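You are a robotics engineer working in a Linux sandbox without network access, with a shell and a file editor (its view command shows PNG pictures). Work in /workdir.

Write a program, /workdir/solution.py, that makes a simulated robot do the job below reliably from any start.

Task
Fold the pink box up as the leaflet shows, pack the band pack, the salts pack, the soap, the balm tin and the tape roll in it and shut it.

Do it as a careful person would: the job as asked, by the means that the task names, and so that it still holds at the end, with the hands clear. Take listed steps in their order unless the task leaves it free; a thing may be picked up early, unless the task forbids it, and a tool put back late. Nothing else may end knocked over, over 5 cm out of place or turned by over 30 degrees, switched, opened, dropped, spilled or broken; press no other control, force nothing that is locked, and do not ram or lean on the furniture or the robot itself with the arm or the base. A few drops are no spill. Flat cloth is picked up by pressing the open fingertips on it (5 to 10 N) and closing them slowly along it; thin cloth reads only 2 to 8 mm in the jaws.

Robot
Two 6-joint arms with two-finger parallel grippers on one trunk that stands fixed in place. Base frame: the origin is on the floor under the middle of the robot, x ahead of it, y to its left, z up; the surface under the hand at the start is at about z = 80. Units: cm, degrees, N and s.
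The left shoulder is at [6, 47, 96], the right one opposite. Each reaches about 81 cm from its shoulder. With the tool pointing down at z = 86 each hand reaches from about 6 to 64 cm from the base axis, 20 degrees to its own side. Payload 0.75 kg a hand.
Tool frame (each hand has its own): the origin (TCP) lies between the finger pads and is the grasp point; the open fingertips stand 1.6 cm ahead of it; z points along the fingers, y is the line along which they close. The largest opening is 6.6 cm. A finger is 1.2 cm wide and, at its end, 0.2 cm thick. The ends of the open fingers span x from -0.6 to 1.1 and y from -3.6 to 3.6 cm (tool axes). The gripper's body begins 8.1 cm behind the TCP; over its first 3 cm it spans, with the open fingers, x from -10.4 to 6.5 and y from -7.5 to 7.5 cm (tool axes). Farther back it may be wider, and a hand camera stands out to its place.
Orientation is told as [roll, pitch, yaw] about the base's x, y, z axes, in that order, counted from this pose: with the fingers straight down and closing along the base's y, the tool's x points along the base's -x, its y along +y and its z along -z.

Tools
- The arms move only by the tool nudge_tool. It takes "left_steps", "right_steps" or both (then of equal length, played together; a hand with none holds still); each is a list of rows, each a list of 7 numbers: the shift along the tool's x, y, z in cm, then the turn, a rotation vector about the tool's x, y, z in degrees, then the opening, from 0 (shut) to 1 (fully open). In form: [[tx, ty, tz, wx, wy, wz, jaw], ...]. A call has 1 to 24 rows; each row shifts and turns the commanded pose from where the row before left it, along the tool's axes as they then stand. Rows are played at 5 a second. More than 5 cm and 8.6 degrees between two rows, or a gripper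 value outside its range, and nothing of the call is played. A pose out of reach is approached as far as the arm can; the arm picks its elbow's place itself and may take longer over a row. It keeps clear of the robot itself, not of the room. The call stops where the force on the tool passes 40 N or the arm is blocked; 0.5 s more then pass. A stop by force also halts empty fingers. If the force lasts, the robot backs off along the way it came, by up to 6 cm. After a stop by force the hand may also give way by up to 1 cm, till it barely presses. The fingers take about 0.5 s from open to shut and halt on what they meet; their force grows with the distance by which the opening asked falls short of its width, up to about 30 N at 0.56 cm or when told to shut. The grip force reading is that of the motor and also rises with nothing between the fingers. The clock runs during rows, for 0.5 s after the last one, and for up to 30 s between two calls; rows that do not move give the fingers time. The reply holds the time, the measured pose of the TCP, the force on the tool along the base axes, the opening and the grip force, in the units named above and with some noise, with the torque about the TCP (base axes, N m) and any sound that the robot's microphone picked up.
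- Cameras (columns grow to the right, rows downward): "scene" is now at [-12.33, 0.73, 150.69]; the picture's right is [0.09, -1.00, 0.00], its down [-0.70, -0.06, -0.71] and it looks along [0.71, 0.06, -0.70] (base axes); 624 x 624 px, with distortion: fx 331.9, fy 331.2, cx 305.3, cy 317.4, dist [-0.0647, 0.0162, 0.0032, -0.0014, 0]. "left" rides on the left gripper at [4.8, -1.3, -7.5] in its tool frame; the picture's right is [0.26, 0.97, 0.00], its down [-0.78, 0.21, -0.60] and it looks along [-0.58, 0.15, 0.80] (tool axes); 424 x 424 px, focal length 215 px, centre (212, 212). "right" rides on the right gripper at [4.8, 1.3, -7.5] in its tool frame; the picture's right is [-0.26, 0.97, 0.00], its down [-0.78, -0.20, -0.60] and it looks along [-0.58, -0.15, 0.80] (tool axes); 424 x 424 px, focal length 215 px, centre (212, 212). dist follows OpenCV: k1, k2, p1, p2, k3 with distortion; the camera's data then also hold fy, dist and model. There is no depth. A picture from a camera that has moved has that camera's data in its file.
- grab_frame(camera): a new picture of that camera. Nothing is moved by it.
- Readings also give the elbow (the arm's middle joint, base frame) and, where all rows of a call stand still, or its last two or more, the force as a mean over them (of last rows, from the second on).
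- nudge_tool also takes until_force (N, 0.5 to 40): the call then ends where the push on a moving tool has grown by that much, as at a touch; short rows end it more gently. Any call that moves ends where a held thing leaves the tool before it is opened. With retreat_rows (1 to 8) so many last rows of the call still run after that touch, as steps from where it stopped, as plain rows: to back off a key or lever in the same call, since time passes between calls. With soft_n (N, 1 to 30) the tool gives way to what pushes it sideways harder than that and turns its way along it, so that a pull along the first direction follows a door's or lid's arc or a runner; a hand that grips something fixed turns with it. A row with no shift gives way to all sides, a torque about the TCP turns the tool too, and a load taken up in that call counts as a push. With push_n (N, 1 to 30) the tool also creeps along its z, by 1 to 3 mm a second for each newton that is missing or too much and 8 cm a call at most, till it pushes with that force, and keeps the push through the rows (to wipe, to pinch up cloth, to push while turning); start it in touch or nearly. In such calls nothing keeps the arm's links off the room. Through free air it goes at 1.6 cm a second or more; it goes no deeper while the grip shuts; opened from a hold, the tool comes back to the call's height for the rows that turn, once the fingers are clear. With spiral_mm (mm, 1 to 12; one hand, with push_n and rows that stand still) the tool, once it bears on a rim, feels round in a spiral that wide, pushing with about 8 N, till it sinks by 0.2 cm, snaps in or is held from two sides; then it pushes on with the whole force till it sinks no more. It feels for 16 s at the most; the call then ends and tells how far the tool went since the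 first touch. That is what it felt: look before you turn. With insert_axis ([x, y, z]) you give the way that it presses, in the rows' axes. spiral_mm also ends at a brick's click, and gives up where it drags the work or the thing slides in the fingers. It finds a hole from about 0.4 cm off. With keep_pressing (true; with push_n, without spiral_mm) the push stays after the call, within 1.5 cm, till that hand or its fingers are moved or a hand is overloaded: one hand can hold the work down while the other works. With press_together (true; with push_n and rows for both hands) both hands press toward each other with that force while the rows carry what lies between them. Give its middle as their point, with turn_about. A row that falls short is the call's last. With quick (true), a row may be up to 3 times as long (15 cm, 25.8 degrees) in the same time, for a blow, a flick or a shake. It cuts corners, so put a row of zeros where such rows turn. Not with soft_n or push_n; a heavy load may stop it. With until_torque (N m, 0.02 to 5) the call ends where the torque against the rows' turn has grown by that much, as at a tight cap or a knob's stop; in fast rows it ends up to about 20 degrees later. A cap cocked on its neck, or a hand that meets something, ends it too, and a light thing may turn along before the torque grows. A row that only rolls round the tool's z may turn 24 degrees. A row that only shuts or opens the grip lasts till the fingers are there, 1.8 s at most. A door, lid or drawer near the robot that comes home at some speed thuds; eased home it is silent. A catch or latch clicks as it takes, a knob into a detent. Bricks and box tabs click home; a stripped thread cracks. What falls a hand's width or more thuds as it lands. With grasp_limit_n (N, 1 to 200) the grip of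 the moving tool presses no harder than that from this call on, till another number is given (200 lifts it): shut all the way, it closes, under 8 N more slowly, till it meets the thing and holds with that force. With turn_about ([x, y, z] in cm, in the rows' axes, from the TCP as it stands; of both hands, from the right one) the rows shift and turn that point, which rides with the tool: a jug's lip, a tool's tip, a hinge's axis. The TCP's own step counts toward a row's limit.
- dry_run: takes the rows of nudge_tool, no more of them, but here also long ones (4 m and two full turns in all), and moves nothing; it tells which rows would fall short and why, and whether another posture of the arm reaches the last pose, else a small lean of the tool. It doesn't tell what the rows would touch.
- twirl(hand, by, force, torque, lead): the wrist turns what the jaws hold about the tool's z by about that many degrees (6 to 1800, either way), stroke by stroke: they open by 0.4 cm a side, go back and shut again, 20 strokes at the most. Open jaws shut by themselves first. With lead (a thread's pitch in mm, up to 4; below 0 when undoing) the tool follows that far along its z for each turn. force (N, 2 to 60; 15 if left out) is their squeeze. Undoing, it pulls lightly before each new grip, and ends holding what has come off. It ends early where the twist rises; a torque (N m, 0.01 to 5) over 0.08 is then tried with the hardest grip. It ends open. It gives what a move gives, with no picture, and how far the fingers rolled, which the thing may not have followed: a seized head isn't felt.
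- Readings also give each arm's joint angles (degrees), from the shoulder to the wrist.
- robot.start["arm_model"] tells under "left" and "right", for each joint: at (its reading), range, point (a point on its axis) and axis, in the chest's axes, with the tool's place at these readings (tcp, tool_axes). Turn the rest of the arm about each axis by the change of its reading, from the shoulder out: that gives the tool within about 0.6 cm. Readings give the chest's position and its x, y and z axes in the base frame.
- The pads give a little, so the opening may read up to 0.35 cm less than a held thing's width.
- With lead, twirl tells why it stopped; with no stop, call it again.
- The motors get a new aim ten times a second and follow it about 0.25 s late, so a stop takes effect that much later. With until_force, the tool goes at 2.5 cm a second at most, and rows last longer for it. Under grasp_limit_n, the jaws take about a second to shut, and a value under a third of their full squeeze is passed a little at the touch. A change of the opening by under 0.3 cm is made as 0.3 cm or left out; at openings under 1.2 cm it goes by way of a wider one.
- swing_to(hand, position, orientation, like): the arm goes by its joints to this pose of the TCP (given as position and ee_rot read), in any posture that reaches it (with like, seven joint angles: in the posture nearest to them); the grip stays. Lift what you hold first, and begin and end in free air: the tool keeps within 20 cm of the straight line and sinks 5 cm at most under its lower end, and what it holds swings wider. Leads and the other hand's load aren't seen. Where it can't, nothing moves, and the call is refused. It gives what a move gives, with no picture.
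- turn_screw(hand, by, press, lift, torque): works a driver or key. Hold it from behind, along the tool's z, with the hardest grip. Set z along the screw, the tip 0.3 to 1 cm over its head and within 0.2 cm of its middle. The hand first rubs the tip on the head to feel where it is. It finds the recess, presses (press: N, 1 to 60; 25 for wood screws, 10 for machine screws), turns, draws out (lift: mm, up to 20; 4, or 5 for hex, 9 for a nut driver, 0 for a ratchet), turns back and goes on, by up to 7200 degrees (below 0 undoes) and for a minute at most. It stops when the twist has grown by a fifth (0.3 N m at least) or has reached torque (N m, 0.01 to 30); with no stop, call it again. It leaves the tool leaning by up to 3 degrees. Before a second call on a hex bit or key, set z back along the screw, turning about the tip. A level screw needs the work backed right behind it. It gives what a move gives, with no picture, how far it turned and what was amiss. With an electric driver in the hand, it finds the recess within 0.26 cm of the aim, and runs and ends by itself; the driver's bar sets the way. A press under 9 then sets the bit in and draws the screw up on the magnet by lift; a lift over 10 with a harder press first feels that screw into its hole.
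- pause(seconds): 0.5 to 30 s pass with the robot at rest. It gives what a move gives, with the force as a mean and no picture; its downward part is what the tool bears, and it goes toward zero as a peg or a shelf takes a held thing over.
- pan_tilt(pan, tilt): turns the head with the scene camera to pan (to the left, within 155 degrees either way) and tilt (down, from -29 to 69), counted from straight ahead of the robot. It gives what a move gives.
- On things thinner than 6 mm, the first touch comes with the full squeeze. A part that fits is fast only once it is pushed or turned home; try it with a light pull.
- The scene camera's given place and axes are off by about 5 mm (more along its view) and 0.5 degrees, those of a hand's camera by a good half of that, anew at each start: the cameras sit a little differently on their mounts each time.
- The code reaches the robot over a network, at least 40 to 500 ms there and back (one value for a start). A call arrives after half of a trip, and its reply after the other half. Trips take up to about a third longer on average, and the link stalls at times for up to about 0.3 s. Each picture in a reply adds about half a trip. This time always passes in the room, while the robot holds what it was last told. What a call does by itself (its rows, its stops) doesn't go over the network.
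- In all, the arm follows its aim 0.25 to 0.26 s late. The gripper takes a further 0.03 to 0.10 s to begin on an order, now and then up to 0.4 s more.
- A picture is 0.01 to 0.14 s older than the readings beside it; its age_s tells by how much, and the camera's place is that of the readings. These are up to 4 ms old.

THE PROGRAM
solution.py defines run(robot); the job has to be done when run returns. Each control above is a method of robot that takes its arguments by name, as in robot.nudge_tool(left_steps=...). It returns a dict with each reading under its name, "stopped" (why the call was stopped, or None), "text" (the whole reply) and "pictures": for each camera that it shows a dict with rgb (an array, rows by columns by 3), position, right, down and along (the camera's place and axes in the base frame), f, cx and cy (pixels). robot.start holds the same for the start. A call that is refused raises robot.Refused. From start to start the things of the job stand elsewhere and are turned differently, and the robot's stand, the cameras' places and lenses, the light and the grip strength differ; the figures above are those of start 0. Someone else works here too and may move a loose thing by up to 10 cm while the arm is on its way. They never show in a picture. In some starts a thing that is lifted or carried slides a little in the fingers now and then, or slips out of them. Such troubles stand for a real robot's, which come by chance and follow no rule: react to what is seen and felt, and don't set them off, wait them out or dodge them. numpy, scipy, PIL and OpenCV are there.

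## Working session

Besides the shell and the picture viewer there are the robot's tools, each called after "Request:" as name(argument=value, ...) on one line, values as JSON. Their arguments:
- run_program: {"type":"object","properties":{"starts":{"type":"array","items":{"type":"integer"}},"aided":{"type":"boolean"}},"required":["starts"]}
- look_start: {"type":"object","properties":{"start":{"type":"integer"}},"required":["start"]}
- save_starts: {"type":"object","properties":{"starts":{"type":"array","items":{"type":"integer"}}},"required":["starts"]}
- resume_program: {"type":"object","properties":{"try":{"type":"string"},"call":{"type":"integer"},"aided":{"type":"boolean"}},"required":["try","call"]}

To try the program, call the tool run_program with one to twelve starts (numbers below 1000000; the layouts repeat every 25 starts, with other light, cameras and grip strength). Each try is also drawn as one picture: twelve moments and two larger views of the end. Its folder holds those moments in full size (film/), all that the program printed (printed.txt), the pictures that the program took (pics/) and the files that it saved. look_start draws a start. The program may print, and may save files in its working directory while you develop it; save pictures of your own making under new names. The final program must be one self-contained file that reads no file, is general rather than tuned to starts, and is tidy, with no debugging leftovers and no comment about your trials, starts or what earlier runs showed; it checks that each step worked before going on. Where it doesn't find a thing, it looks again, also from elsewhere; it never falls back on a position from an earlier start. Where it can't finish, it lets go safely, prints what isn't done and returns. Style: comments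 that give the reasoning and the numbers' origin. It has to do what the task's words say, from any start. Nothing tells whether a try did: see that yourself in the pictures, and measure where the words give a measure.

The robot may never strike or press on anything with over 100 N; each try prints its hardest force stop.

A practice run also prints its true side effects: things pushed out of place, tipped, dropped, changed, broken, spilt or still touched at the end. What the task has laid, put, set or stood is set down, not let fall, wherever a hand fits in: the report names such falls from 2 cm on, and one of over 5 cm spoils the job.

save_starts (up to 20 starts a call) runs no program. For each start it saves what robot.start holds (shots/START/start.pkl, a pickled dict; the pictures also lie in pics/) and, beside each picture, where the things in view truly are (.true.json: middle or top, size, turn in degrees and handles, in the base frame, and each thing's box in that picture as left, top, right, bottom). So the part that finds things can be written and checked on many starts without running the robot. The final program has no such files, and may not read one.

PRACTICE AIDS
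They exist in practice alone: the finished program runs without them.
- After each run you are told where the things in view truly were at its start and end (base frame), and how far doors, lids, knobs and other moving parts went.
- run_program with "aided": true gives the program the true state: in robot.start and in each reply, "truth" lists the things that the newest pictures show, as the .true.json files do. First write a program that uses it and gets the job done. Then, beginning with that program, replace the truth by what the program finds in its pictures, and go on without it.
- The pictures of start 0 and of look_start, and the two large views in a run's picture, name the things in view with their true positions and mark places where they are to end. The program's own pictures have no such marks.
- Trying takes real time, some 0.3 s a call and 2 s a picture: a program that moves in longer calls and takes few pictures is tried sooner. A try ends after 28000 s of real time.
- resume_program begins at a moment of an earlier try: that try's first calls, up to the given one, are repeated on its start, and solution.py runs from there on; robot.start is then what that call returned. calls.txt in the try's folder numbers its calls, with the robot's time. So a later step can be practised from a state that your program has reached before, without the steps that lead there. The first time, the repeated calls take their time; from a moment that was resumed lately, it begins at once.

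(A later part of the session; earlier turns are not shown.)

```bash
cd /workdir && cut -c1-140 runs/117_start513/printed.txt | head -70; python3 final.py; cmp solution.py final_v2.py && echo same; cat src/57_lid.py src/60_run.py
```

```text
   sync r
   sync l
look 712 l s226/258 h165/199 box [40.7 23.1] 0.4 ([0.6 0.2])  | ERR top=-9 backE-=8 inner=8
   check True [-3.54  3.71 -0.27]  0.18 err [0. 0. 0.] w6.6/6.6 gf 0.0 F [-7  7 -3] [40.1, 22.9] top=93 backE-=86 inner=86
   check True [-6.03 -2.36  0.16]  0.06 err [0. 0. 0.] w6.6/6.6 gf 0.0 F [-7  7 -3] [40.1, 22.9] top=93 backE-=86 inner=86
   check True [ 4.74  3.31 -0.12]  0.13 err [0. 0. 0.] w6.6/6.6 gf 0.0 F [-7  7 -3] [40.1, 22.9] top=93 backE-=86 inner=86
   check False False  0.00 err [0. 0. 0.] w6.6/6.6 gf 0.0 F [-7  7 -3] [40.1, 22.9] top=93 backE-=86 inner=86
   check False [ -3.47 -32.12   0.19]  0.00 err [0. 0. 0.] w6.6/6.6 gf 0.0 F [-7  7 -3] [40.1, 22.9] top=93 backE-=86 inner=86
look 740 l s163/190 h60/72 box [40.6 23.1] 0.3 ([0.5 0.2])  | ERR backE-=8 top=-9 inner=9
look 748 l s165/187 h79/94 box [40.9 27.6] -0.8 ([0.6 0.2])  | ERR top=-8 inner=9 backE-=7
   found True balm tin [45.67 -8.28 80.5 ] -43 m0.30 EDGE err [ 0.  -0.1 -0.1] w6.6/6.6 gf 0.0 F [ 2 -2  3] [40.3, 27.4] top=93
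   side 137 lean 30 room 2.0 err [ 0.  -0.1 -0.1] w6.6/6.6 gf 0.0 F [ 2 -2  3] [40.3, 27.4] top=93
   around err [ 0. -0. -0.] w3.9/3.7 gf 0.0 F [ 13 -22  -2] [40.3, 27.4] top=93
   gripped err [ 0.  -0.1  0.2] w1.9/0.0 gf 4.8 F [  8 -14   0] [40.3, 27.4] top=93
   laid flat err [-0.1  0.  -0. ] w4.3/4.3 gf 0.1 F [ 13 -12  -3] [40.3, 27.4] top=93
   found True balm tin [47.06 -6.09 80.19] -78 m0.23 EDGE err [-0.  -0.1 -0.2] w6.6/6.6 gf 0.0 F [ 2 -3  3] [40.3, 27.4] top=93
   side 128 lean 30 room 2.0 err [-0.  -0.1 -0.2] w6.6/6.6 gf 0.0 F [ 2 -3  3] [40.3, 27.4] top=93
   around err [ 0.1 -0.1  0.3] w6.2/6.2 gf 0.0 F [ 16 -20  -3] [40.3, 27.4] top=93
   gripped err [ 0.2 -0.1  0.3] w4.3/0.0 gf 6.1 F [ 4 -6  0] [40.3, 27.4] top=93
look 797 l s197/233 h68/83 box [40.9 27.6] -0.6 ([0.6 0.2])  | ERR top=-9 backE-=7 inner=9
   down err [-0.2 -0.2  0.1] w4.3/0.0 gf 7.6 F [-2  2 10] [40.3, 27.4] inner=86 top=93 backE-=86
   packed False False err [-0.1 -0.1  0. ] w6.6/6.6 gf 0.0 F [-1  0 -6] [40.3, 26.9] top=93 inner=86 backE-=86
   found True tape roll [36.93 -9.21 80.41] 1 m0.05  err [-0.1 -0.  -0.7] w6.6/6.6 gf 0.0 F [0 2 3] [40.3, 26.9] top=93 inner=86
   side 119 lean 20 room 2.0 err [-0.1 -0.  -0.7] w6.6/6.6 gf 0.0 F [0 2 3] [40.3, 26.9] top=93 inner=86
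   around err [ 0.2 -0.5  0.8] w6.6/6.4 gf 0.0 F [ 11 -23  -2] [40.3, 26.9] top=93
   gripped err [ 0.1 -0.4  0.8] w4.5/0.0 gf 7.7 F [  9 -17   0] [40.3, 26.9] top=93
look 824 l s252/277 h63/68 box [40.9 27.1] -0.1 ([0.6 0.2])  | ERR top=-9 backE-=7 inner=9
   down err [ 0.1 -0.3  0.1] w4.5/0.0 gf 6.1 F [ 1 -2 11] [40.3, 26.9] inner=86 top=93 backE-=86
   packed True [ 6.46 -3.11  0.12] err [-0.2 -0.2 -0.6] w6.5/6.6 gf 0.0 F [ 1 -2  5] [40.4, 26.8] top=93 inner=86 backE-=86
look 834 l s176/193 h67/74 box [41.  26.9] -0.4 ([0.6 0.1])  | ERR top=-8 inner=9 backE-=7
look 841 l s159/191 h57/66 box [40.3 23.1] 1.2 ([0.7 0.2])  | ERR backE-=7 top=-9 inner=9
look 844 l s233/260 h186/204 box [40.3 23.2] 1.3 ([0.7 0.3])  | ERR top=-9 inner=9
   check True [-3.49  3.68 -0.29]  0.18 err [0. 0. 0.] w6.6/6.6 gf 0.1 F [-1  1 -6] [39.6, 22.9] top=93 backE-=86 inner=86
   check True [-5.85 -2.35  0.18]  0.08 err [0. 0. 0.] w6.6/6.6 gf 0.1 F [-1  1 -6] [39.6, 22.9] top=93 backE-=86 inner=86
   check True [ 4.84  3.35 -0.19]  0.16 err [0. 0. 0.] w6.6/6.6 gf 0.1 F [-1  1 -6] [39.6, 22.9] top=93 backE-=86 inner=86
   check False False  0.04 err [0. 0. 0.] w6.6/6.6 gf 0.1 F [-1  1 -6] [39.6, 22.9] top=93 backE-=86 inner=86
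   check True [ 6.64 -3.03 -0.04]  0.16 err [0. 0. 0.] w6.6/6.6 gf 0.1 F [-1  1 -6] [39.6, 22.9] top=93 backE-=86 inner=86
True
snap ([39.6, 22.9, 80.1], 1.0, 0) top=93 side+=90 inner=86 backE+=93 front=89 backE-=86 side-=91 wing+=103
                                                                                                                                            
2204 lines
same

    # ------------------------------------------------------------ shutting

    def chock(self, y, z):
        """The right hand's open fingertips, as a stop high up before the front wall."""
        for lean in (40, 44, 48, 52):
            # The gripper's body sinks as the hand leans.
            pose = Pose(self.box.at(-6, FRONT_Y, 3.4 + 0.06 * (lean - 40)),
                        self.box.R @ turn(Z, 90) @ turn(Y, -lean) @ DOWN, OPEN)
            if self.right.ease([pose]) > 2:
                break
        return pose.but(self.box.R @ vec(0, y, z))

    def back_box(self):
        """The packed box is lighter than its creases are stiff: unbacked, it would slide away."""
        arm = self.right
        arm.travel(self.chock(-5, 5.6), TABLE + 9)
        self.look(arm)
        arm.move(self.chock(-1.8, 0))
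        arm.settle(0.2, 2)
        arm.move(self.chock(-0.3, 0), speed=3)

    def look_at_lid(self, hinges, behind=12):
        high = LidPoses.corner(self.box.angle["back"], self.box.angle["lid"])[1] + 13
        self.left.travel(LidPoses(self.box).section.pose(behind, max(15, high), 0, OPEN), CLEAR)
        self.look(self.left, hinges)
        return self.box.angle["back"], self.box.angle["lid"]

    def raise_back(self):
        """Swing the lid up by its near wing, along the arc that bends the back wall's crease.

        A fresh crease is stiff till it yields, and soft from then on, so the one that yields
        first takes the whole bend. A grip this near the lid's crease has little leverage on it,
        and a hand that turns less than the lid takes more off it by the pads' friction. The
        arc is wide enough to lift the box's back a little, so that the goods' weight helps too.
        """
        arm, at = self.left, LidPoses(self.box)
        back, lid = self.box.angle["back"], self.box.angle["lid"]
        grasp = at.holding(back, lid, -10)
        arm.travel(grasp.but(-5 * grasp.R[:, 2], gap=4.0), CLEAR)
        arm.move(grasp.but(gap=4.0), speed=6)
        arm.settle(0.2, 2)
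        arm.move(grasp, rest=10, grasp_limit_n=22)
        self.trace("wing held")
        arc = [(4, 2, -8, 1), (12, 5, -3, 2), (22, 7, 5, 3), (34, 8, 14, 3), (48, 8, 22, 3), (64, 8, 30, 2)]
        if arm.move(*[at.holding(max(b, back), l, lean, tip) for b, l, lean, tip in arc], speed=1.5):
            arm.wait(8)
            self.trace("back up")
            arm.move(at.holding(48, 4, 22), at.holding(34, 0, 14), speed=5)
        arm.grip(4.0)
        arm.move(arm.goal.but(-6 * arm.goal.R[:, 2]))
        self.box.angle["back"] = max(back, 26 - lid / 2)

    def push_over(self):
        """Push the back wall up and the lid down, tuck the flap in and press the lid home."""
        arm, at = self.left, LidPoses(self.box)
        back, lid = self.box.angle["back"], self.box.angle["lid"]

        def behind(b, l, **place):
            return at.pushing(b, l, max(-70, b + l - 160), **place)

        way = [behind(back, lid, inset=-5, off=2.5), behind(back, lid, inset=2.1, off=1.2)]
        arm.travel(way[0], TABLE + 20)
        arm.move(way[1], speed=8)
        arm.settle(0.3, 2)
        # The back wall goes first: its crease is the softer, and the push has more leverage on it.
        # The flap's edge swings out between the jaws, and passes only if the push is near its crease.
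        for b, l, inset in ((40, 10, 2.0), (60, 12, 2.0), (76, 16, 2.1), (82, 30, 2.6), (86, 42, 3.2)):
            if b + l > back + lid:
                done = arm.move(behind(b, l, inset=inset), speed=7)
                self.trace("over %d" % (b + l))
                if not done or np.linalg.norm(arm.pose().tip - arm.goal.tip) > 1.5:
                    arm.move(*way[::-1], speed=7)
                    raise Trouble("the lid jams on its way")
                way.append(arm.goal)
        self.right.move(self.chock(-4, 1.0))
        self.right.travel(PARKED, TABLE + 6)
        # To pass the front wall the flap must be bent in by 98 degrees. That is done while the
        # lid is steep, with both fingertips sliding toward the crease, so that the light box
        # is pushed down and not away. Beyond 100 degrees the pinch holds by friction alone.
        high = max(0.0, arm.pose().tip[2] - arm.goal.tip[2])
        done = arm.move(*[at.tucking(*step) for step in (
            (38, self.box.angle["flap"] - 8, 3.3, 3.1), (39, 75, 3.2, 3.0), (41, 90, 3.05, 2.8),
            (44, 105, 2.9, 2.55), (48, 118, 2.75, 2.4), (58, 118, 2.75, 2.4), (68, 118, 2.75, 2.4),
            (77, 114, 2.75, 2.4), (80.5, 110, 2.75, 2.4))], speed=3, rest=2)
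        self.trace("tucked")
        # A flap or wing that has landed on a wall keeps the hand from getting down.
        if not done or arm.pose().tip[2] > arm.goal.tip[2] + high + 0.8:
            arm.move(at.pushing(90, 70, 10, 5.5, 2.75), *way[::-1], speed=6)
            raise Trouble("the flap does not go in")
        # The lid goes on down as the flap is let go, or the flap would lever itself out over the wall.
        arm.move(at.pushing(90, 84.5, 20, 3.5, 2.75, press=2), speed=1.5)
        self.trace("released")
        arm.move(at.pushing(90, 88, 0, 5.0, 2.75, press=2), at.pushing(90, 89, -8, 5.5, 2.75), speed=2)
        self.trace("down")
        self.press_lid(10)
        arm.move(arm.goal.but(14 * Z))

    def press_lid(self, seconds):
        """Held for a while, the creases lose some of the spring that the flap's friction has to bear."""
        arm = self.left
        home = LidPoses(self.box).pushing(90, 90, -10, 5.5, 2.75)
        arm.move(home, speed=2)
        arm.move(home.but(press=4), rest=3)
        arm.wait(seconds)
        self.trace("pressed")
        arm.move(home.but(1.5 * Z), home.but(5 * Z, gap=OPEN), speed=3)

    def close_lid(self):
        anywhere = {"back": (0, 75), "lid": (-15, 66), "flap": (10, 110)}
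        self.look_at_lid(anywhere if self.box.angle["back"] + self.box.angle["lid"] > 10 else {"flap": (10, 110)})
        self.back_box()
        back, lid = self.look_at_lid({})
        # The back wall has to lead the lid, or the wings would come down on the back ears.
        if back < np.clip(lid + 8, 18, 30):
            self.raise_back()
            back, lid = self.look_at_lid({"back": (0, 50), "lid": (-6, 50)})
        if back < np.clip(lid, 12, 24):
            raise Trouble("the back wall does not stay up")
        self.push_over()
        # The rim of the open box looks much like a shut lid, but the goods give it away.
        views = self.view(), self.view(self.left)
        if any(good.find(view, within=5) for good in self.goods for view in views):
            raise Trouble("the lid has sprung open again")
        self.box.angle.update(back=90, lid=90, flap=88)

    def shut(self):
        if self.box.angle["back"] < 82:
            self.close_lid()
        for least in (176.5, 172):
            if sum(self.look_at_lid({"lid": (60, 95)}, -2)) > least:
                return
            self.left.travel(LidPoses(self.box).pushing(90, self.box.angle["lid"], -10, 5.5, 2.75, 2.0), CLEAR)
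            self.press_lid(28)
        raise Trouble("the lid does not stay down")


def run(robot):
    job = Job(robot)
    undone = ["fold, pack and shut the box"]
    try:
        job.find_box()
        steps = job.steps(*job.box.p[:2])
        undone = [what for what, _, _ in steps]
        for step in steps:
            if not job.persist(*step):
                break
            undone.pop(0)
    except (Trouble, robot.Refused) as trouble:
        print("Giving up: %s." % trouble)
    print("Not done: %s." % "; ".join(undone) if undone else "The box is folded, packed and shut.")
```

```bash
cd /workdir && cat > ends.py <<'E'
import sys,glob,cv2,numpy as np
ims=[]
for d in sorted(glob.glob('runs/%s_*'%sys.argv[1])):
    f=sorted(glob.glob(d+'/pics/*scene.png'),key=lambda f:int(f.split('/')[-1].split('_')[0]))[-1]
    im=cv2.resize(cv2.imread(f)[240:480,70:430],(420,280),interpolation=cv2.INTER_CUBIC)
    cv2.putText(im,d[-3:],(3,16),0,.6,(0,255,255),2); ims.append(im)
while len(ims)%4: ims.append(ims[0]*0)
cv2.imwrite('m.png',np.vstack([np.hstack(ims[i:i+4]) for i in range(0,len(ims),4)]))
E
python3 ends.py 111
```

```text
(no output)
```

View /workdir/m.png

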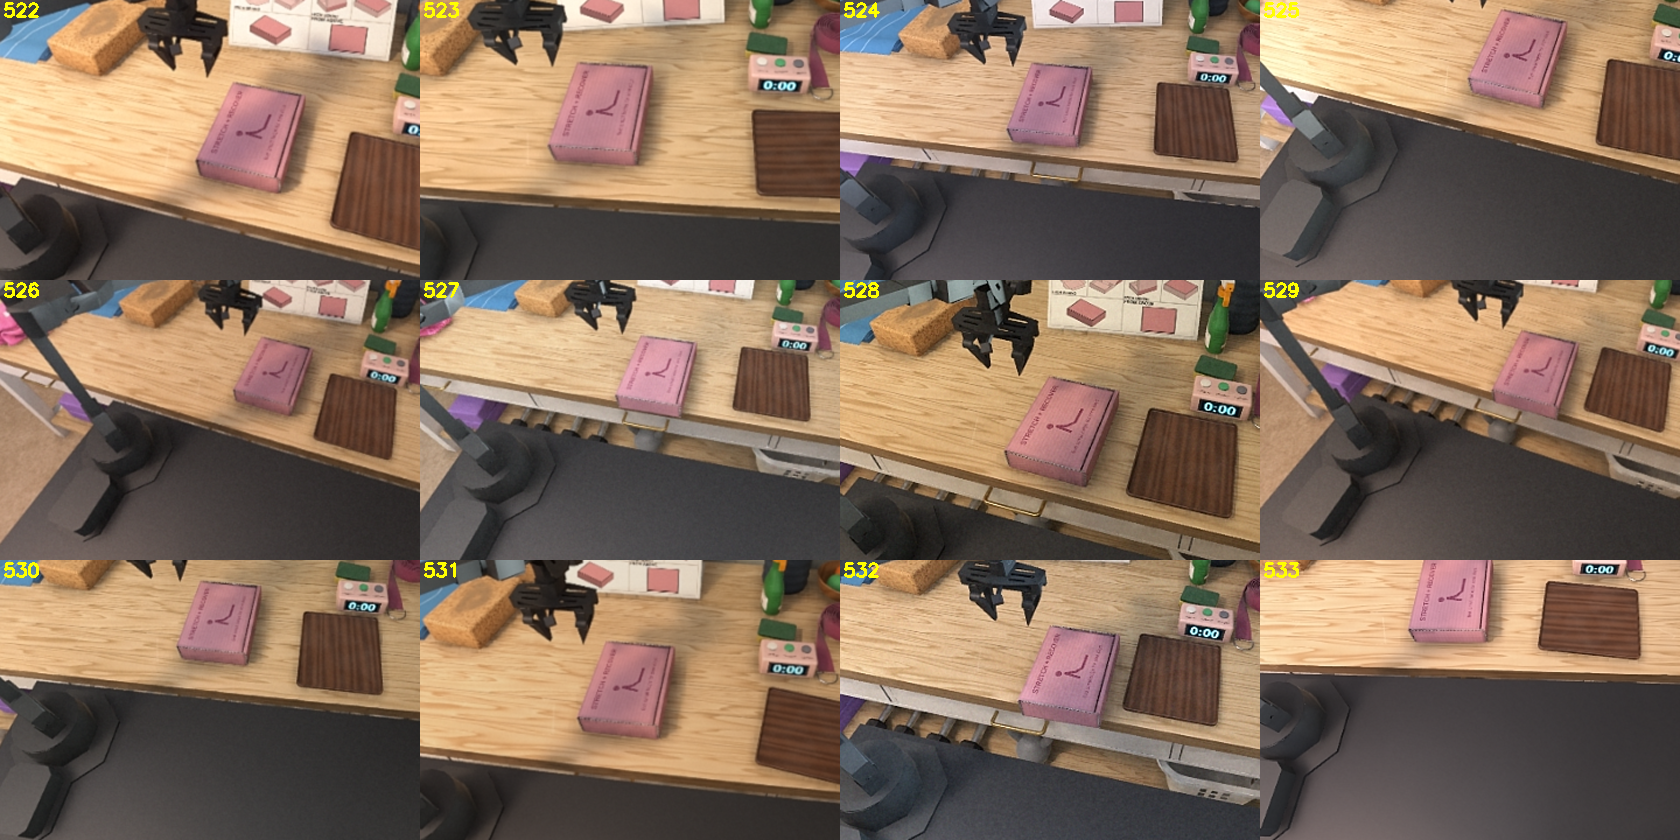

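Request:
run_program(starts=[534,535,536,537,538,539,540,541,542,543,544,545])

```text
start 534: the program ran to its end; ended at 1261 s after 763 calls; force stops 11, the hardest at 40 N; side effects: none; picture: runs/118_start534/film.png
truly, at the start (base frame, cm): pink box middle [45.3, 28.3, 80.1], turned 7.0 degrees; band pack middle [29.6, 2.0, 81.5], turned 2.0 degrees; pink box inside top [45.3, 28.5, 80.3], turned 7.0 degrees; salts pack middle [29.3, -5.4, 81.6], turned -5.0 degrees; soap middle [29.3, -12.7, 81.3], turned 1.0 degrees; balm tin middle [39.4, -1.7, 81.3], turned -1.0 degrees; tape roll middle [39.2, -10.2, 81.6], turned -1.0 degrees; dark goods tray middle [34.1, -5.6, 80.5], turned -1.0 degrees; clear key middle [53.1, -8.5, 85.9], slid to -0.0 (shut 0.0, open 0.2); start key middle [53.1, -4.5, 85.9], slid to -0.0 (shut 0.0, open 0.2); add key middle [53.1, -0.5, 85.9], slid to -0.0 (shut 0.0, open 0.2); pink box back wall middle [44.1, 38.8, 80.1], turned to -0.0 degrees (shut 90.0, open 0.0); hold timer middle [52.5, -4.5, 82.9], turned -90.0 degrees; strap ring middle [49.7, -14.5, 80.2], turned 0.0 degrees; pink box left back ear middle [30.6, 37.2, 80.1], turned to 0.0 degrees (shut 90.0, open 0.0); pink box left side middle [31.8, 26.7, 80.1], turned to 0.0 degrees (shut 90.0, open 0.0)
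truly, at the end (base frame, cm): pink box middle [40.2, 19.9, 80.2], turned 2.0 degrees; band pack middle [29.6, 2.0, 81.5], turned 2.0 degrees; pink box inside top [40.2, 20.1, 80.3], turned 2.0 degrees; salts pack middle [29.3, -5.4, 81.6], turned -5.0 degrees; soap middle [29.3, -12.7, 81.3], turned 1.0 degrees; balm tin middle [39.4, -1.7, 81.3], turned -1.0 degrees; tape roll middle [39.2, -10.2, 81.6], turned -1.0 degrees; pink box inner wall middle [40.5, 11.2, 85.3], turned to 68.7 degrees (shut 90.0, open 0.0); pink box right side middle [51.4, 20.3, 82.6], turned to 89.1 degrees (shut 90.0, open 0.0); pink box wall top middle [40.6, 8.8, 84.4], turned to 44.4 degrees (shut 90.0, open 0.0); pink box front wall middle [40.5, 10.3, 82.1], turned to 52.6 degrees (shut 90.0, open 0.0); add key middle [53.1, -0.5, 85.9], slid to -0.0 (shut 0.0, open 0.2); pink box right back ear middle [48.5, 28.9, 82.6], turned to 70.8 degrees (shut 90.0, open 0.0); start key middle [53.1, -4.5, 85.9], slid to -0.0 (shut 0.0, open 0.2); pink box left front ear middle [32.2, 11.7, 82.6], turned to 86.7 degrees (shut 90.0, open 0.0); hold timer middle [52.5, -4.5, 82.9], turned -90.0 degrees
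truly, parts that move: clear key slides from 0 (shut) to 2 (open) mm: -0 at the start, -0 to -0 on the way, -0 at the end; start key slides from 0 (shut) to 2 (open) mm: -0 at the start, -0 to -0 on the way, -0 at the end; add key slides from 0 (shut) to 2 (open) mm: -0 at the start, -0 to -0 on the way, -0 at the end; pink box back wall turns from 90 (shut) to 0 (open) degrees: -0 at the start, -1.5 to 0.9 on the way, -0 at the end; pink box left back ear turns from 90 (shut) to 0 (open) degrees: 0 at the start, -41.9 to 141.3 on the way, 72.8 at the end; pink box left side turns from 90 (shut) to 0 (open) degrees: 0 at the start, 0 to 150 on the way, 89.1 at the end; pink box lid turns from 90 (shut) to 0 (open) degrees: 0 at the start, -0.1 to 0.1 on the way, -0 at the end; pink box front wall turns from 90 (shut) to 0 (open) degrees: -0 at the start, -0.2 to 91.3 on the way, 52.6 at the end
Trying to fold in the near ears: the box has crept away.
Trying to roll the front wall over: the front wall has sprung back.
Trying to roll the front wall over: the front wall has sprung back.
Trying to roll the front wall over: the front wall has sprung back.
Trying to roll the front wall over: the front wall would not come up.
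Trying to roll the front wall over: the front wall has sprung back.
Trying to roll the front wall over: the front wall has sprung back.
Trying to roll the front wall over: the front wall has sprung back.
Not done: roll the front wall over; square the far back ear; fold up the far wing; fold up the flap; square the near back ear; fold up the near wing; pack the goods; shut the lid.

start 535: the program ran to its end; ended at 1629 s after 811 calls; force stops 1, the hardest at 40 N; side effects: none; picture: runs/118_start535/film.png
truly, at the start (base frame, cm): pink box middle [48.8, 10.9, 80.1], turned -8.0 degrees; band pack middle [47.1, -16.3, 81.5], turned -87.0 degrees; pink box inside top [48.8, 11.0, 80.3], turned -8.0 degrees; salts pack middle [39.7, -16.1, 81.6], turned -94.0 degrees; soap middle [32.4, -16.1, 81.3], turned -88.0 degrees; balm tin middle [43.6, -26.1, 81.3], turned -90.0 degrees; tape roll middle [35.1, -26.1, 81.6], turned -90.0 degrees; dark goods tray middle [39.6, -20.9, 80.5], turned -90.0 degrees; pink box left front ear middle [33.7, 2.2, 80.1], turned to -0.0 degrees (shut 90.0, open 0.0); pink box left side middle [35.3, 12.9, 80.1], turned to 0.0 degrees (shut 90.0, open 0.0); pink box inner wall middle [46.4, -5.1, 80.1], turned to -0.0 degrees (shut 90.0, open 0.0); pink box wall top middle [46.8, -2.4, 80.1], turned to -0.0 degrees (shut 90.0, open 0.0); add key middle [58.1, -20.5, 85.9], slid to -0.0 (shut 0.0, open 0.2); pink box front wall middle [47.2, 0.3, 80.1], turned to -0.0 degrees (shut 90.0, open 0.0); start key middle [58.1, -24.5, 85.9], slid to -0.0 (shut 0.0, open 0.2); clear key middle [58.1, -28.5, 85.9], slid to -0.0 (shut 0.0, open 0.2)
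truly, at the end (base frame, cm): pink box inside top [39.7, 20.4, 80.3], turned 1.0 degrees; pink box back wall middle [39.6, 28.5, 82.6], turned to 87.6 degrees (shut 90.0, open 0.0); pink box lid middle [39.7, 20.9, 84.7], turned to 94.9 degrees (shut 90.0, open 0.0); pink box left lid wing middle [29.2, 20.5, 82.8], turned to 96.3 degrees (shut 90.0, open 0.0); pink box left side middle [28.6, 20.0, 82.6], turned to 90.5 degrees (shut 90.0, open 0.0); pink box wall top middle [39.8, 12.4, 85.0], turned to 92.6 degrees (shut 90.0, open 0.0); pink box right side middle [50.9, 20.4, 82.6], turned to 89.7 degrees (shut 90.0, open 0.0); pink box lid flap middle [39.8, 13.2, 82.4], turned to 84.8 degrees (shut 90.0, open 0.0); pink box inner wall middle [39.8, 12.8, 82.6], turned to 86.6 degrees (shut 90.0, open 0.0); pink box front wall middle [39.8, 12.0, 82.6], turned to 89.4 degrees (shut 90.0, open 0.0); dark goods tray middle [39.7, -21.0, 80.5], turned -90.0 degrees; clear key middle [58.1, -28.5, 85.9], slid to -0.0 (shut 0.0, open 0.2); strap ring middle [54.7, -34.5, 80.2], turned 0.0 degrees; start key middle [58.1, -24.5, 85.9], slid to -0.0 (shut 0.0, open 0.2); hold timer middle [57.5, -24.5, 82.9], turned -90.0 degrees; add key middle [58.1, -20.5, 85.9], slid to -0.0 (shut 0.0, open 0.2)
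truly, parts that move: pink box left front ear turns from 90 (shut) to 0 (open) degrees: -0 at the start, -50.3 to 148.1 on the way, 89.6 at the end; pink box left side turns from 90 (shut) to 0 (open) degrees: 0 at the start, 0 to 152.2 on the way, 90.5 at the end; pink box inner wall turns from 90 (shut) to 0 (open) degrees: -0 at the start, -1.2 to 100.5 on the way, 86.6 at the end; pink box wall top turns from 90 (shut) to 0 (open) degrees: -0 at the start, -0 to 140 on the way, 92.6 at the end; add key slides from 0 (shut) to 2 (open) mm: -0 at the start, -0 to -0 on the way, -0 at the end; pink box front wall turns from 90 (shut) to 0 (open) degrees: -0 at the start, -0.4 to 90.5 on the way, 89.4 at the end; start key slides from 0 (shut) to 2 (open) mm: -0 at the start, -0 to -0 on the way, -0 at the end; clear key slides from 0 (shut) to 2 (open) mm: -0 at the start, -0 to -0 on the way, -0 at the end
Trying to fold in the near ears: the box has crept away.
Trying to pack the goods: the salts pack slipped out.
The box is folded, packed and shut.

start 536: the program ran to its end; ended at 1446 s after 811 calls; force stops 2, the hardest at 40 N; side effects: none; picture: runs/118_start536/film.png
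truly, at the start (base frame, cm): pink box middle [42.4, 19.7, 80.1], turned 20.0 degrees; band pack middle [43.5, -9.4, 81.5], turned -87.0 degrees; pink box inside top [42.3, 19.8, 80.3], turned 20.0 degrees; salts pack middle [36.1, -9.2, 81.6], turned -94.0 degrees; soap middle [28.8, -9.3, 81.3], turned -88.0 degrees; balm tin middle [40.0, -19.2, 81.3], turned -90.0 degrees; tape roll middle [31.5, -19.2, 81.6], turned -90.0 degrees; pink box left front ear middle [33.2, 5.0, 80.1], turned to -0.0 degrees (shut 90.0, open 0.0); pink box left side middle [29.5, 15.1, 80.1], turned to 0.0 degrees (shut 90.0, open 0.0); pink box front wall middle [45.9, 9.7, 80.1], turned to -0.0 degrees (shut 90.0, open 0.0); pink box wall top middle [46.9, 7.0, 80.1], turned to -0.0 degrees (shut 90.0, open 0.0); pink box inner wall middle [47.8, 4.5, 80.1], turned to -0.0 degrees (shut 90.0, open 0.0); pink box left back ear middle [26.0, 25.1, 80.1], turned to 0.0 degrees (shut 90.0, open 0.0); pink box back wall middle [38.8, 29.7, 80.1], turned to -0.0 degrees (shut 90.0, open 0.0); dark goods tray middle [36.0, -14.0, 80.5], turned -90.0 degrees; pink box right front ear middle [58.8, 14.1, 80.1], turned to -0.0 degrees (shut 90.0, open 0.0)
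truly, at the end (base frame, cm): pink box inside top [40.0, 22.7, 80.3], turned 1.0 degrees; pink box back wall middle [40.0, 30.8, 82.6], turned to 87.6 degrees (shut 90.0, open 0.0); pink box lid middle [40.0, 23.2, 84.9], turned to 93.7 degrees (shut 90.0, open 0.0); pink box left lid wing middle [29.6, 22.8, 83.0], turned to 99.1 degrees (shut 90.0, open 0.0); pink box left side middle [28.9, 22.4, 82.6], turned to 89.4 degrees (shut 90.0, open 0.0); pink box wall top middle [40.1, 14.6, 85.0], turned to 91.4 degrees (shut 90.0, open 0.0); pink box right side middle [51.2, 22.6, 82.6], turned to 89.4 degrees (shut 90.0, open 0.0); pink box lid flap middle [40.1, 15.5, 82.7], turned to 86.0 degrees (shut 90.0, open 0.0); pink box inner wall middle [40.1, 15.0, 82.6], turned to 87.8 degrees (shut 90.0, open 0.0); pink box front wall middle [40.1, 14.3, 82.6], turned to 89.4 degrees (shut 90.0, open 0.0); clear key middle [53.1, -23.5, 85.9], slid to -0.0 (shut 0.0, open 0.2); strap ring middle [49.7, -29.5, 80.2], turned 0.0 degrees; dark goods tray middle [36.1, -14.4, 80.5], turned -91.0 degrees; start key middle [53.1, -19.5, 85.9], slid to -0.0 (shut 0.0, open 0.2); hold timer middle [52.5, -19.5, 82.9], turned -90.0 degrees; middle bench drawer middle [45.0, 20.0, 66.8], slid to 0.0 (shut 0.0, open 36.0)
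truly, parts that move: pink box left front ear turns from 90 (shut) to 0 (open) degrees: -0 at the start, -45 to 150.6 on the way, 89.6 at the end; pink box left side turns from 90 (shut) to 0 (open) degrees: 0 at the start, 0 to 150.7 on the way, 89.4 at the end; pink box front wall turns from 90 (shut) to 0 (open) degrees: -0 at the start, -0.1 to 90.5 on the way, 89.4 at the end; pink box wall top turns from 90 (shut) to 0 (open) degrees: -0 at the start, -0.1 to 130.3 on the way, 91.4 at the end; pink box inner wall turns from 90 (shut) to 0 (open) degrees: -0 at the start, -1.2 to 100.2 on the way, 87.8 at the end; pink box left back ear turns from 90 (shut) to 0 (open) degrees: 0 at the start, -44.9 to 167.5 on the way, 89.5 at the end; pink box back wall turns from 90 (shut) to 0 (open) degrees: -0 at the start, -1 to 90.7 on the way, 87.6 at the end; pink box right front ear turns from 90 (shut) to 0 (open) degrees: -0 at the start, -33.8 to 139.2 on the way, 90.7 at the end
Trying to fold up the far side: the box has crept away.
The box is folded, packed and shut.

start 537: the program ran to its end; ended at 1748 s after 921 calls; force stops 4, the hardest at 53 N; side effects: none; picture: runs/118_start537/film.png
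truly, at the start (base frame, cm): pink box middle [37.5, 15.6, 80.1], turned -12.0 degrees; band pack middle [43.4, -15.1, 81.5], turned -88.0 degrees; pink box inside top [37.5, 15.8, 80.3], turned -12.0 degrees; salts pack middle [36.0, -14.8, 81.6], turned -95.0 degrees; soap middle [28.7, -14.8, 81.3], turned -89.0 degrees; balm tin middle [39.7, -24.9, 81.3], turned -91.0 degrees; tape roll middle [31.2, -24.8, 81.6], turned -91.0 degrees; start key middle [53.1, -24.5, 85.9], slid to -0.0 (shut 0.0, open 0.2); dark goods tray middle [35.8, -19.6, 80.5], turned -91.0 degrees; clear key middle [53.1, -28.5, 85.9], slid to -0.0 (shut 0.0, open 0.2); add key middle [53.1, -20.5, 85.9], slid to -0.0 (shut 0.0, open 0.2); hold timer middle [52.5, -24.5, 82.9], turned -90.0 degrees; strap ring middle [49.7, -34.5, 80.2], turned 0.0 degrees; pink box left front ear middle [22.0, 7.9, 80.1], turned to -0.0 degrees (shut 90.0, open 0.0); pink box front wall middle [35.3, 5.2, 80.1], turned to -0.0 degrees (shut 90.0, open 0.0); pink box wall top middle [34.7, 2.5, 80.1], turned to -0.0 degrees (shut 90.0, open 0.0)
truly, at the end (base frame, cm): pink box inside top [40.7, 20.1, 80.3], turned 0.0 degrees; pink box back wall middle [40.6, 28.1, 82.6], turned to 87.6 degrees (shut 90.0, open 0.0); pink box lid middle [40.7, 20.6, 84.7], turned to 94.9 degrees (shut 90.0, open 0.0); pink box left side middle [29.5, 19.8, 82.6], turned to 90.5 degrees (shut 90.0, open 0.0); pink box right side middle [51.8, 19.9, 82.6], turned to 89.7 degrees (shut 90.0, open 0.0); pink box wall top middle [40.7, 12.0, 85.0], turned to 93.2 degrees (shut 90.0, open 0.0); pink box lid flap middle [40.7, 12.9, 82.4], turned to 84.8 degrees (shut 90.0, open 0.0); pink box inner wall middle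 [40.7, 12.4, 82.6], turned to 86.0 degrees (shut 90.0, open 0.0); pink box front wall middle [40.7, 11.7, 82.6], turned to 89.4 degrees (shut 90.0, open 0.0); dark goods tray middle [35.9, -19.7, 80.5], turned -91.0 degrees; clear key middle [53.1, -28.5, 85.9], slid to -0.0 (shut 0.0, open 0.2); start key middle [53.1, -24.5, 85.9], slid to -0.0 (shut 0.0, open 0.2); strap ring middle [49.7, -34.5, 80.2], turned 0.0 degrees; hold timer middle [52.5, -24.5, 82.9], turned -90.0 degrees; add key middle [53.1, -20.5, 85.9], slid to -0.0 (shut 0.0, open 0.2); middle bench drawer middle [45.0, 15.0, 66.8], slid to 0.0 (shut 0.0, open 36.0)
truly, parts that move: start key slides from 0 (shut) to 2 (open) mm: -0 at the start, -0 to -0 on the way, -0 at the end; clear key slides from 0 (shut) to 2 (open) mm: -0 at the start, -0 to -0 on the way, -0 at the end; add key slides from 0 (shut) to 2 (open) mm: -0 at the start, -0 to -0 on the way, -0 at the end; pink box left front ear turns from 90 (shut) to 0 (open) degrees: -0 at the start, -42.5 to 150.9 on the way, 89.6 at the end; pink box front wall turns from 90 (shut) to 0 (open) degrees: -0 at the start, -0.2 to 90.6 on the way, 89.4 at the end; pink box wall top turns from 90 (shut) to 0 (open) degrees: -0 at the start, -0 to 149.7 on the way, 93.2 at the end; pink box inner wall turns from 90 (shut) to 0 (open) degrees: -0 at the start, -1.2 to 101.9 on the way, 86 at the end; pink box left side turns from 90 (shut) to 0 (open) degrees: 0 at the start, 0 to 150 on the way, 90.5 at the end
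Trying to fold in the near ears: the box has crept away.
The box is folded, packed and shut.

start 538: the program ran to its end; ended at 1376 s after 719 calls; force stops 1, the hardest at 40 N; side effects: none; picture: runs/118_start538/film.png
truly, at the start (base frame, cm): pink box middle [41.4, 32.0, 80.1], turned 8.0 degrees; band pack middle [48.5, 0.6, 81.5], turned -87.0 degrees; pink box inside top [41.3, 32.2, 80.3], turned 8.0 degrees; salts pack middle [41.1, 0.8, 81.6], turned -94.0 degrees; soap middle [33.8, 0.7, 81.3], turned -88.0 degrees; balm tin middle [45.0, -9.2, 81.3], turned -90.0 degrees; tape roll middle [36.5, -9.2, 81.6], turned -90.0 degrees; dark goods tray middle [41.0, -4.0, 80.5], turned -90.0 degrees; pink box left front ear middle [29.3, 19.5, 80.1], turned to -0.0 degrees (shut 90.0, open 0.0); start key middle [58.1, -9.5, 85.9], slid to -0.0 (shut 0.0, open 0.2); add key middle [58.1, -5.5, 85.9], slid to -0.0 (shut 0.0, open 0.2); clear key middle [58.1, -13.5, 85.9], slid to -0.0 (shut 0.0, open 0.2); hold timer middle [57.5, -9.5, 82.9], turned -90.0 degrees; pink box left side middle [27.9, 30.2, 80.1], turned to 0.0 degrees (shut 90.0, open 0.0); pink box front wall middle [42.8, 21.5, 80.1], turned to -0.0 degrees (shut 90.0, open 0.0); pink box wall top middle [43.2, 18.7, 80.1], turned to -0.0 degrees (shut 90.0, open 0.0)
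truly, at the end (base frame, cm): pink box inside top [39.9, 21.1, 80.3], turned 2.0 degrees; pink box back wall middle [39.7, 29.2, 82.6], turned to 87.6 degrees (shut 90.0, open 0.0); pink box lid middle [39.9, 21.7, 84.7], turned to 94.8 degrees (shut 90.0, open 0.0); pink box left side middle [28.8, 20.6, 82.6], turned to 90.5 degrees (shut 90.0, open 0.0); pink box right side middle [51.1, 21.3, 82.6], turned to 89.7 degrees (shut 90.0, open 0.0); pink box wall top middle [40.2, 13.1, 85.0], turned to 92.2 degrees (shut 90.0, open 0.0); pink box lid flap middle [40.1, 13.9, 82.4], turned to 84.9 degrees (shut 90.0, open 0.0); pink box inner wall middle [40.2, 13.5, 82.6], turned to 86.9 degrees (shut 90.0, open 0.0); pink box front wall middle [40.2, 12.8, 82.6], turned to 89.4 degrees (shut 90.0, open 0.0); middle bench drawer middle [50.0, 30.0, 66.8], slid to 0.0 (shut 0.0, open 36.0); strap ring middle [54.7, -19.5, 80.2], turned 0.0 degrees; dark goods tray middle [41.0, -4.1, 80.5], turned -90.0 degrees; clear key middle [58.1, -13.5, 85.9], slid to -0.0 (shut 0.0, open 0.2); start key middle [58.1, -9.5, 85.9], slid to -0.0 (shut 0.0, open 0.2); hold timer middle [57.5, -9.5, 82.9], turned -90.0 degrees; add key middle [58.1, -5.5, 85.9], slid to -0.0 (shut 0.0, open 0.2)
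truly, parts that move: pink box left front ear turns from 90 (shut) to 0 (open) degrees: -0 at the start, -39.8 to 150.1 on the way, 89.6 at the end; start key slides from 0 (shut) to 2 (open) mm: -0 at the start, -0 to -0 on the way, -0 at the end; add key slides from 0 (shut) to 2 (open) mm: -0 at the start, -0 to -0 on the way, -0 at the end; clear key slides from 0 (shut) to 2 (open) mm: -0 at the start, -0 to -0 on the way, -0 at the end; pink box left side turns from 90 (shut) to 0 (open) degrees: 0 at the start, 0 to 149.4 on the way, 90.5 at the end; pink box front wall turns from 90 (shut) to 0 (open) degrees: -0 at the start, -0.1 to 90.8 on the way, 89.4 at the end; pink box wall top turns from 90 (shut) to 0 (open) degrees: -0 at the start, -0 to 128 on the way, 92.2 at the end; pink box inner wall turns from 90 (shut) to 0 (open) degrees: -0 at the start, -1.2 to 109.7 on the way, 86.9 at the end
The box is folded, packed and shut.

start 539: the program ran to its end; ended at 1532 s after 806 calls; force stops 3, the hardest at 40 N; side effects: none; picture: runs/118_start539/film.png
truly, at the start (base frame, cm): pink box middle [48.3, 23.1, 80.1], turned -30.0 degrees; band pack middle [52.2, -5.7, 81.5], turned -87.0 degrees; pink box inside top [48.3, 23.2, 80.3], turned -30.0 degrees; salts pack middle [44.8, -5.5, 81.6], turned -94.0 degrees; soap middle [37.5, -5.5, 81.3], turned -88.0 degrees; balm tin middle [48.7, -15.5, 81.3], turned -90.0 degrees; tape roll middle [40.2, -15.4, 81.6], turned -90.0 degrees; pink box left front ear middle [31.1, 20.6, 80.1], turned to -0.0 degrees (shut 90.0, open 0.0); pink box wall top middle [41.5, 11.5, 80.1], turned to -0.0 degrees (shut 90.0, open 0.0); pink box inner wall middle [40.2, 9.1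, 80.1], turned to -0.0 degrees (shut 90.0, open 0.0); pink box front wall middle [42.9, 13.9, 80.1], turned to -0.0 degrees (shut 90.0, open 0.0); dark goods tray middle [44.7, -10.3, 80.5], turned -90.0 degrees; pink box left side middle [36.5, 29.9, 80.1], turned to 0.0 degrees (shut 90.0, open 0.0); clear key middle [63.1, -18.5, 85.9], slid to -0.0 (shut 0.0, open 0.2); start key middle [63.1, -14.5, 85.9], slid to -0.0 (shut 0.0, open 0.2); add key middle [63.1, -10.5, 85.9], slid to -0.0 (shut 0.0, open 0.2)
truly, at the end (base frame, cm): pink box inside top [40.6, 21.6, 80.3], turned 0.0 degrees; pink box back wall middle [40.7, 29.7, 82.6], turned to 87.7 degrees (shut 90.0, open 0.0); pink box lid middle [40.6, 22.2, 84.7], turned to 94.8 degrees (shut 90.0, open 0.0); pink box left side middle [29.5, 21.6, 82.6], turned to 90.6 degrees (shut 90.0, open 0.0); pink box wall top middle [40.6, 13.6, 85.0], turned to 92.1 degrees (shut 90.0, open 0.0); pink box right side middle [51.8, 21.4, 82.6], turned to 89.7 degrees (shut 90.0, open 0.0); pink box lid flap middle [40.6, 14.5, 82.4], turned to 84.9 degrees (shut 90.0, open 0.0); pink box inner wall middle [40.6, 14.0, 82.6], turned to 87.1 degrees (shut 90.0, open 0.0); pink box front wall middle [40.6, 13.3, 82.6], turned to 89.4 degrees (shut 90.0, open 0.0); middle bench drawer middle [55.0, 25.0, 66.8], slid to 0.0 (shut 0.0, open 36.0); dark goods tray middle [44.6, -10.3, 80.5], turned -90.0 degrees; strap ring middle [59.7, -24.5, 80.2], turned 0.0 degrees; clear key middle [63.1, -18.5, 85.9], slid to -0.0 (shut 0.0, open 0.2); start key middle [63.1, -14.5, 85.9], slid to -0.0 (shut 0.0, open 0.2)
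truly, parts that move: pink box left front ear turns from 90 (shut) to 0 (open) degrees: -0 at the start, -33.7 to 148.3 on the way, 89.6 at the end; pink box wall top turns from 90 (shut) to 0 (open) degrees: -0 at the start, -0 to 137.7 on the way, 92.1 at the end; pink box inner wall turns from 90 (shut) to 0 (open) degrees: -0 at the start, -1.2 to 101.8 on the way, 87.1 at the end; pink box front wall turns from 90 (shut) to 0 (open) degrees: -0 at the start, -0.1 to 90.7 on the way, 89.4 at the end; pink box left side turns from 90 (shut) to 0 (open) degrees: 0 at the start, 0 to 148 on the way, 90.6 at the end; clear key slides from 0 (shut) to 2 (open) mm: -0 at the start, -0 to -0 on the way, -0 at the end; start key slides from 0 (shut) to 2 (open) mm: -0 at the start, -0 to -0 on the way, -0 at the end; add key slides from 0 (shut) to 2 (open) mm: -0 at the start, -0 to -0 on the way, -0 at the end
Trying to fold in the near ears: the box has crept away.
The box is folded, packed and shut.

start 540: the program ran to its end; ended at 1560 s after 794 calls; force stops 1, the hardest at 46 N; side effects: none; picture: runs/118_start540/film.png
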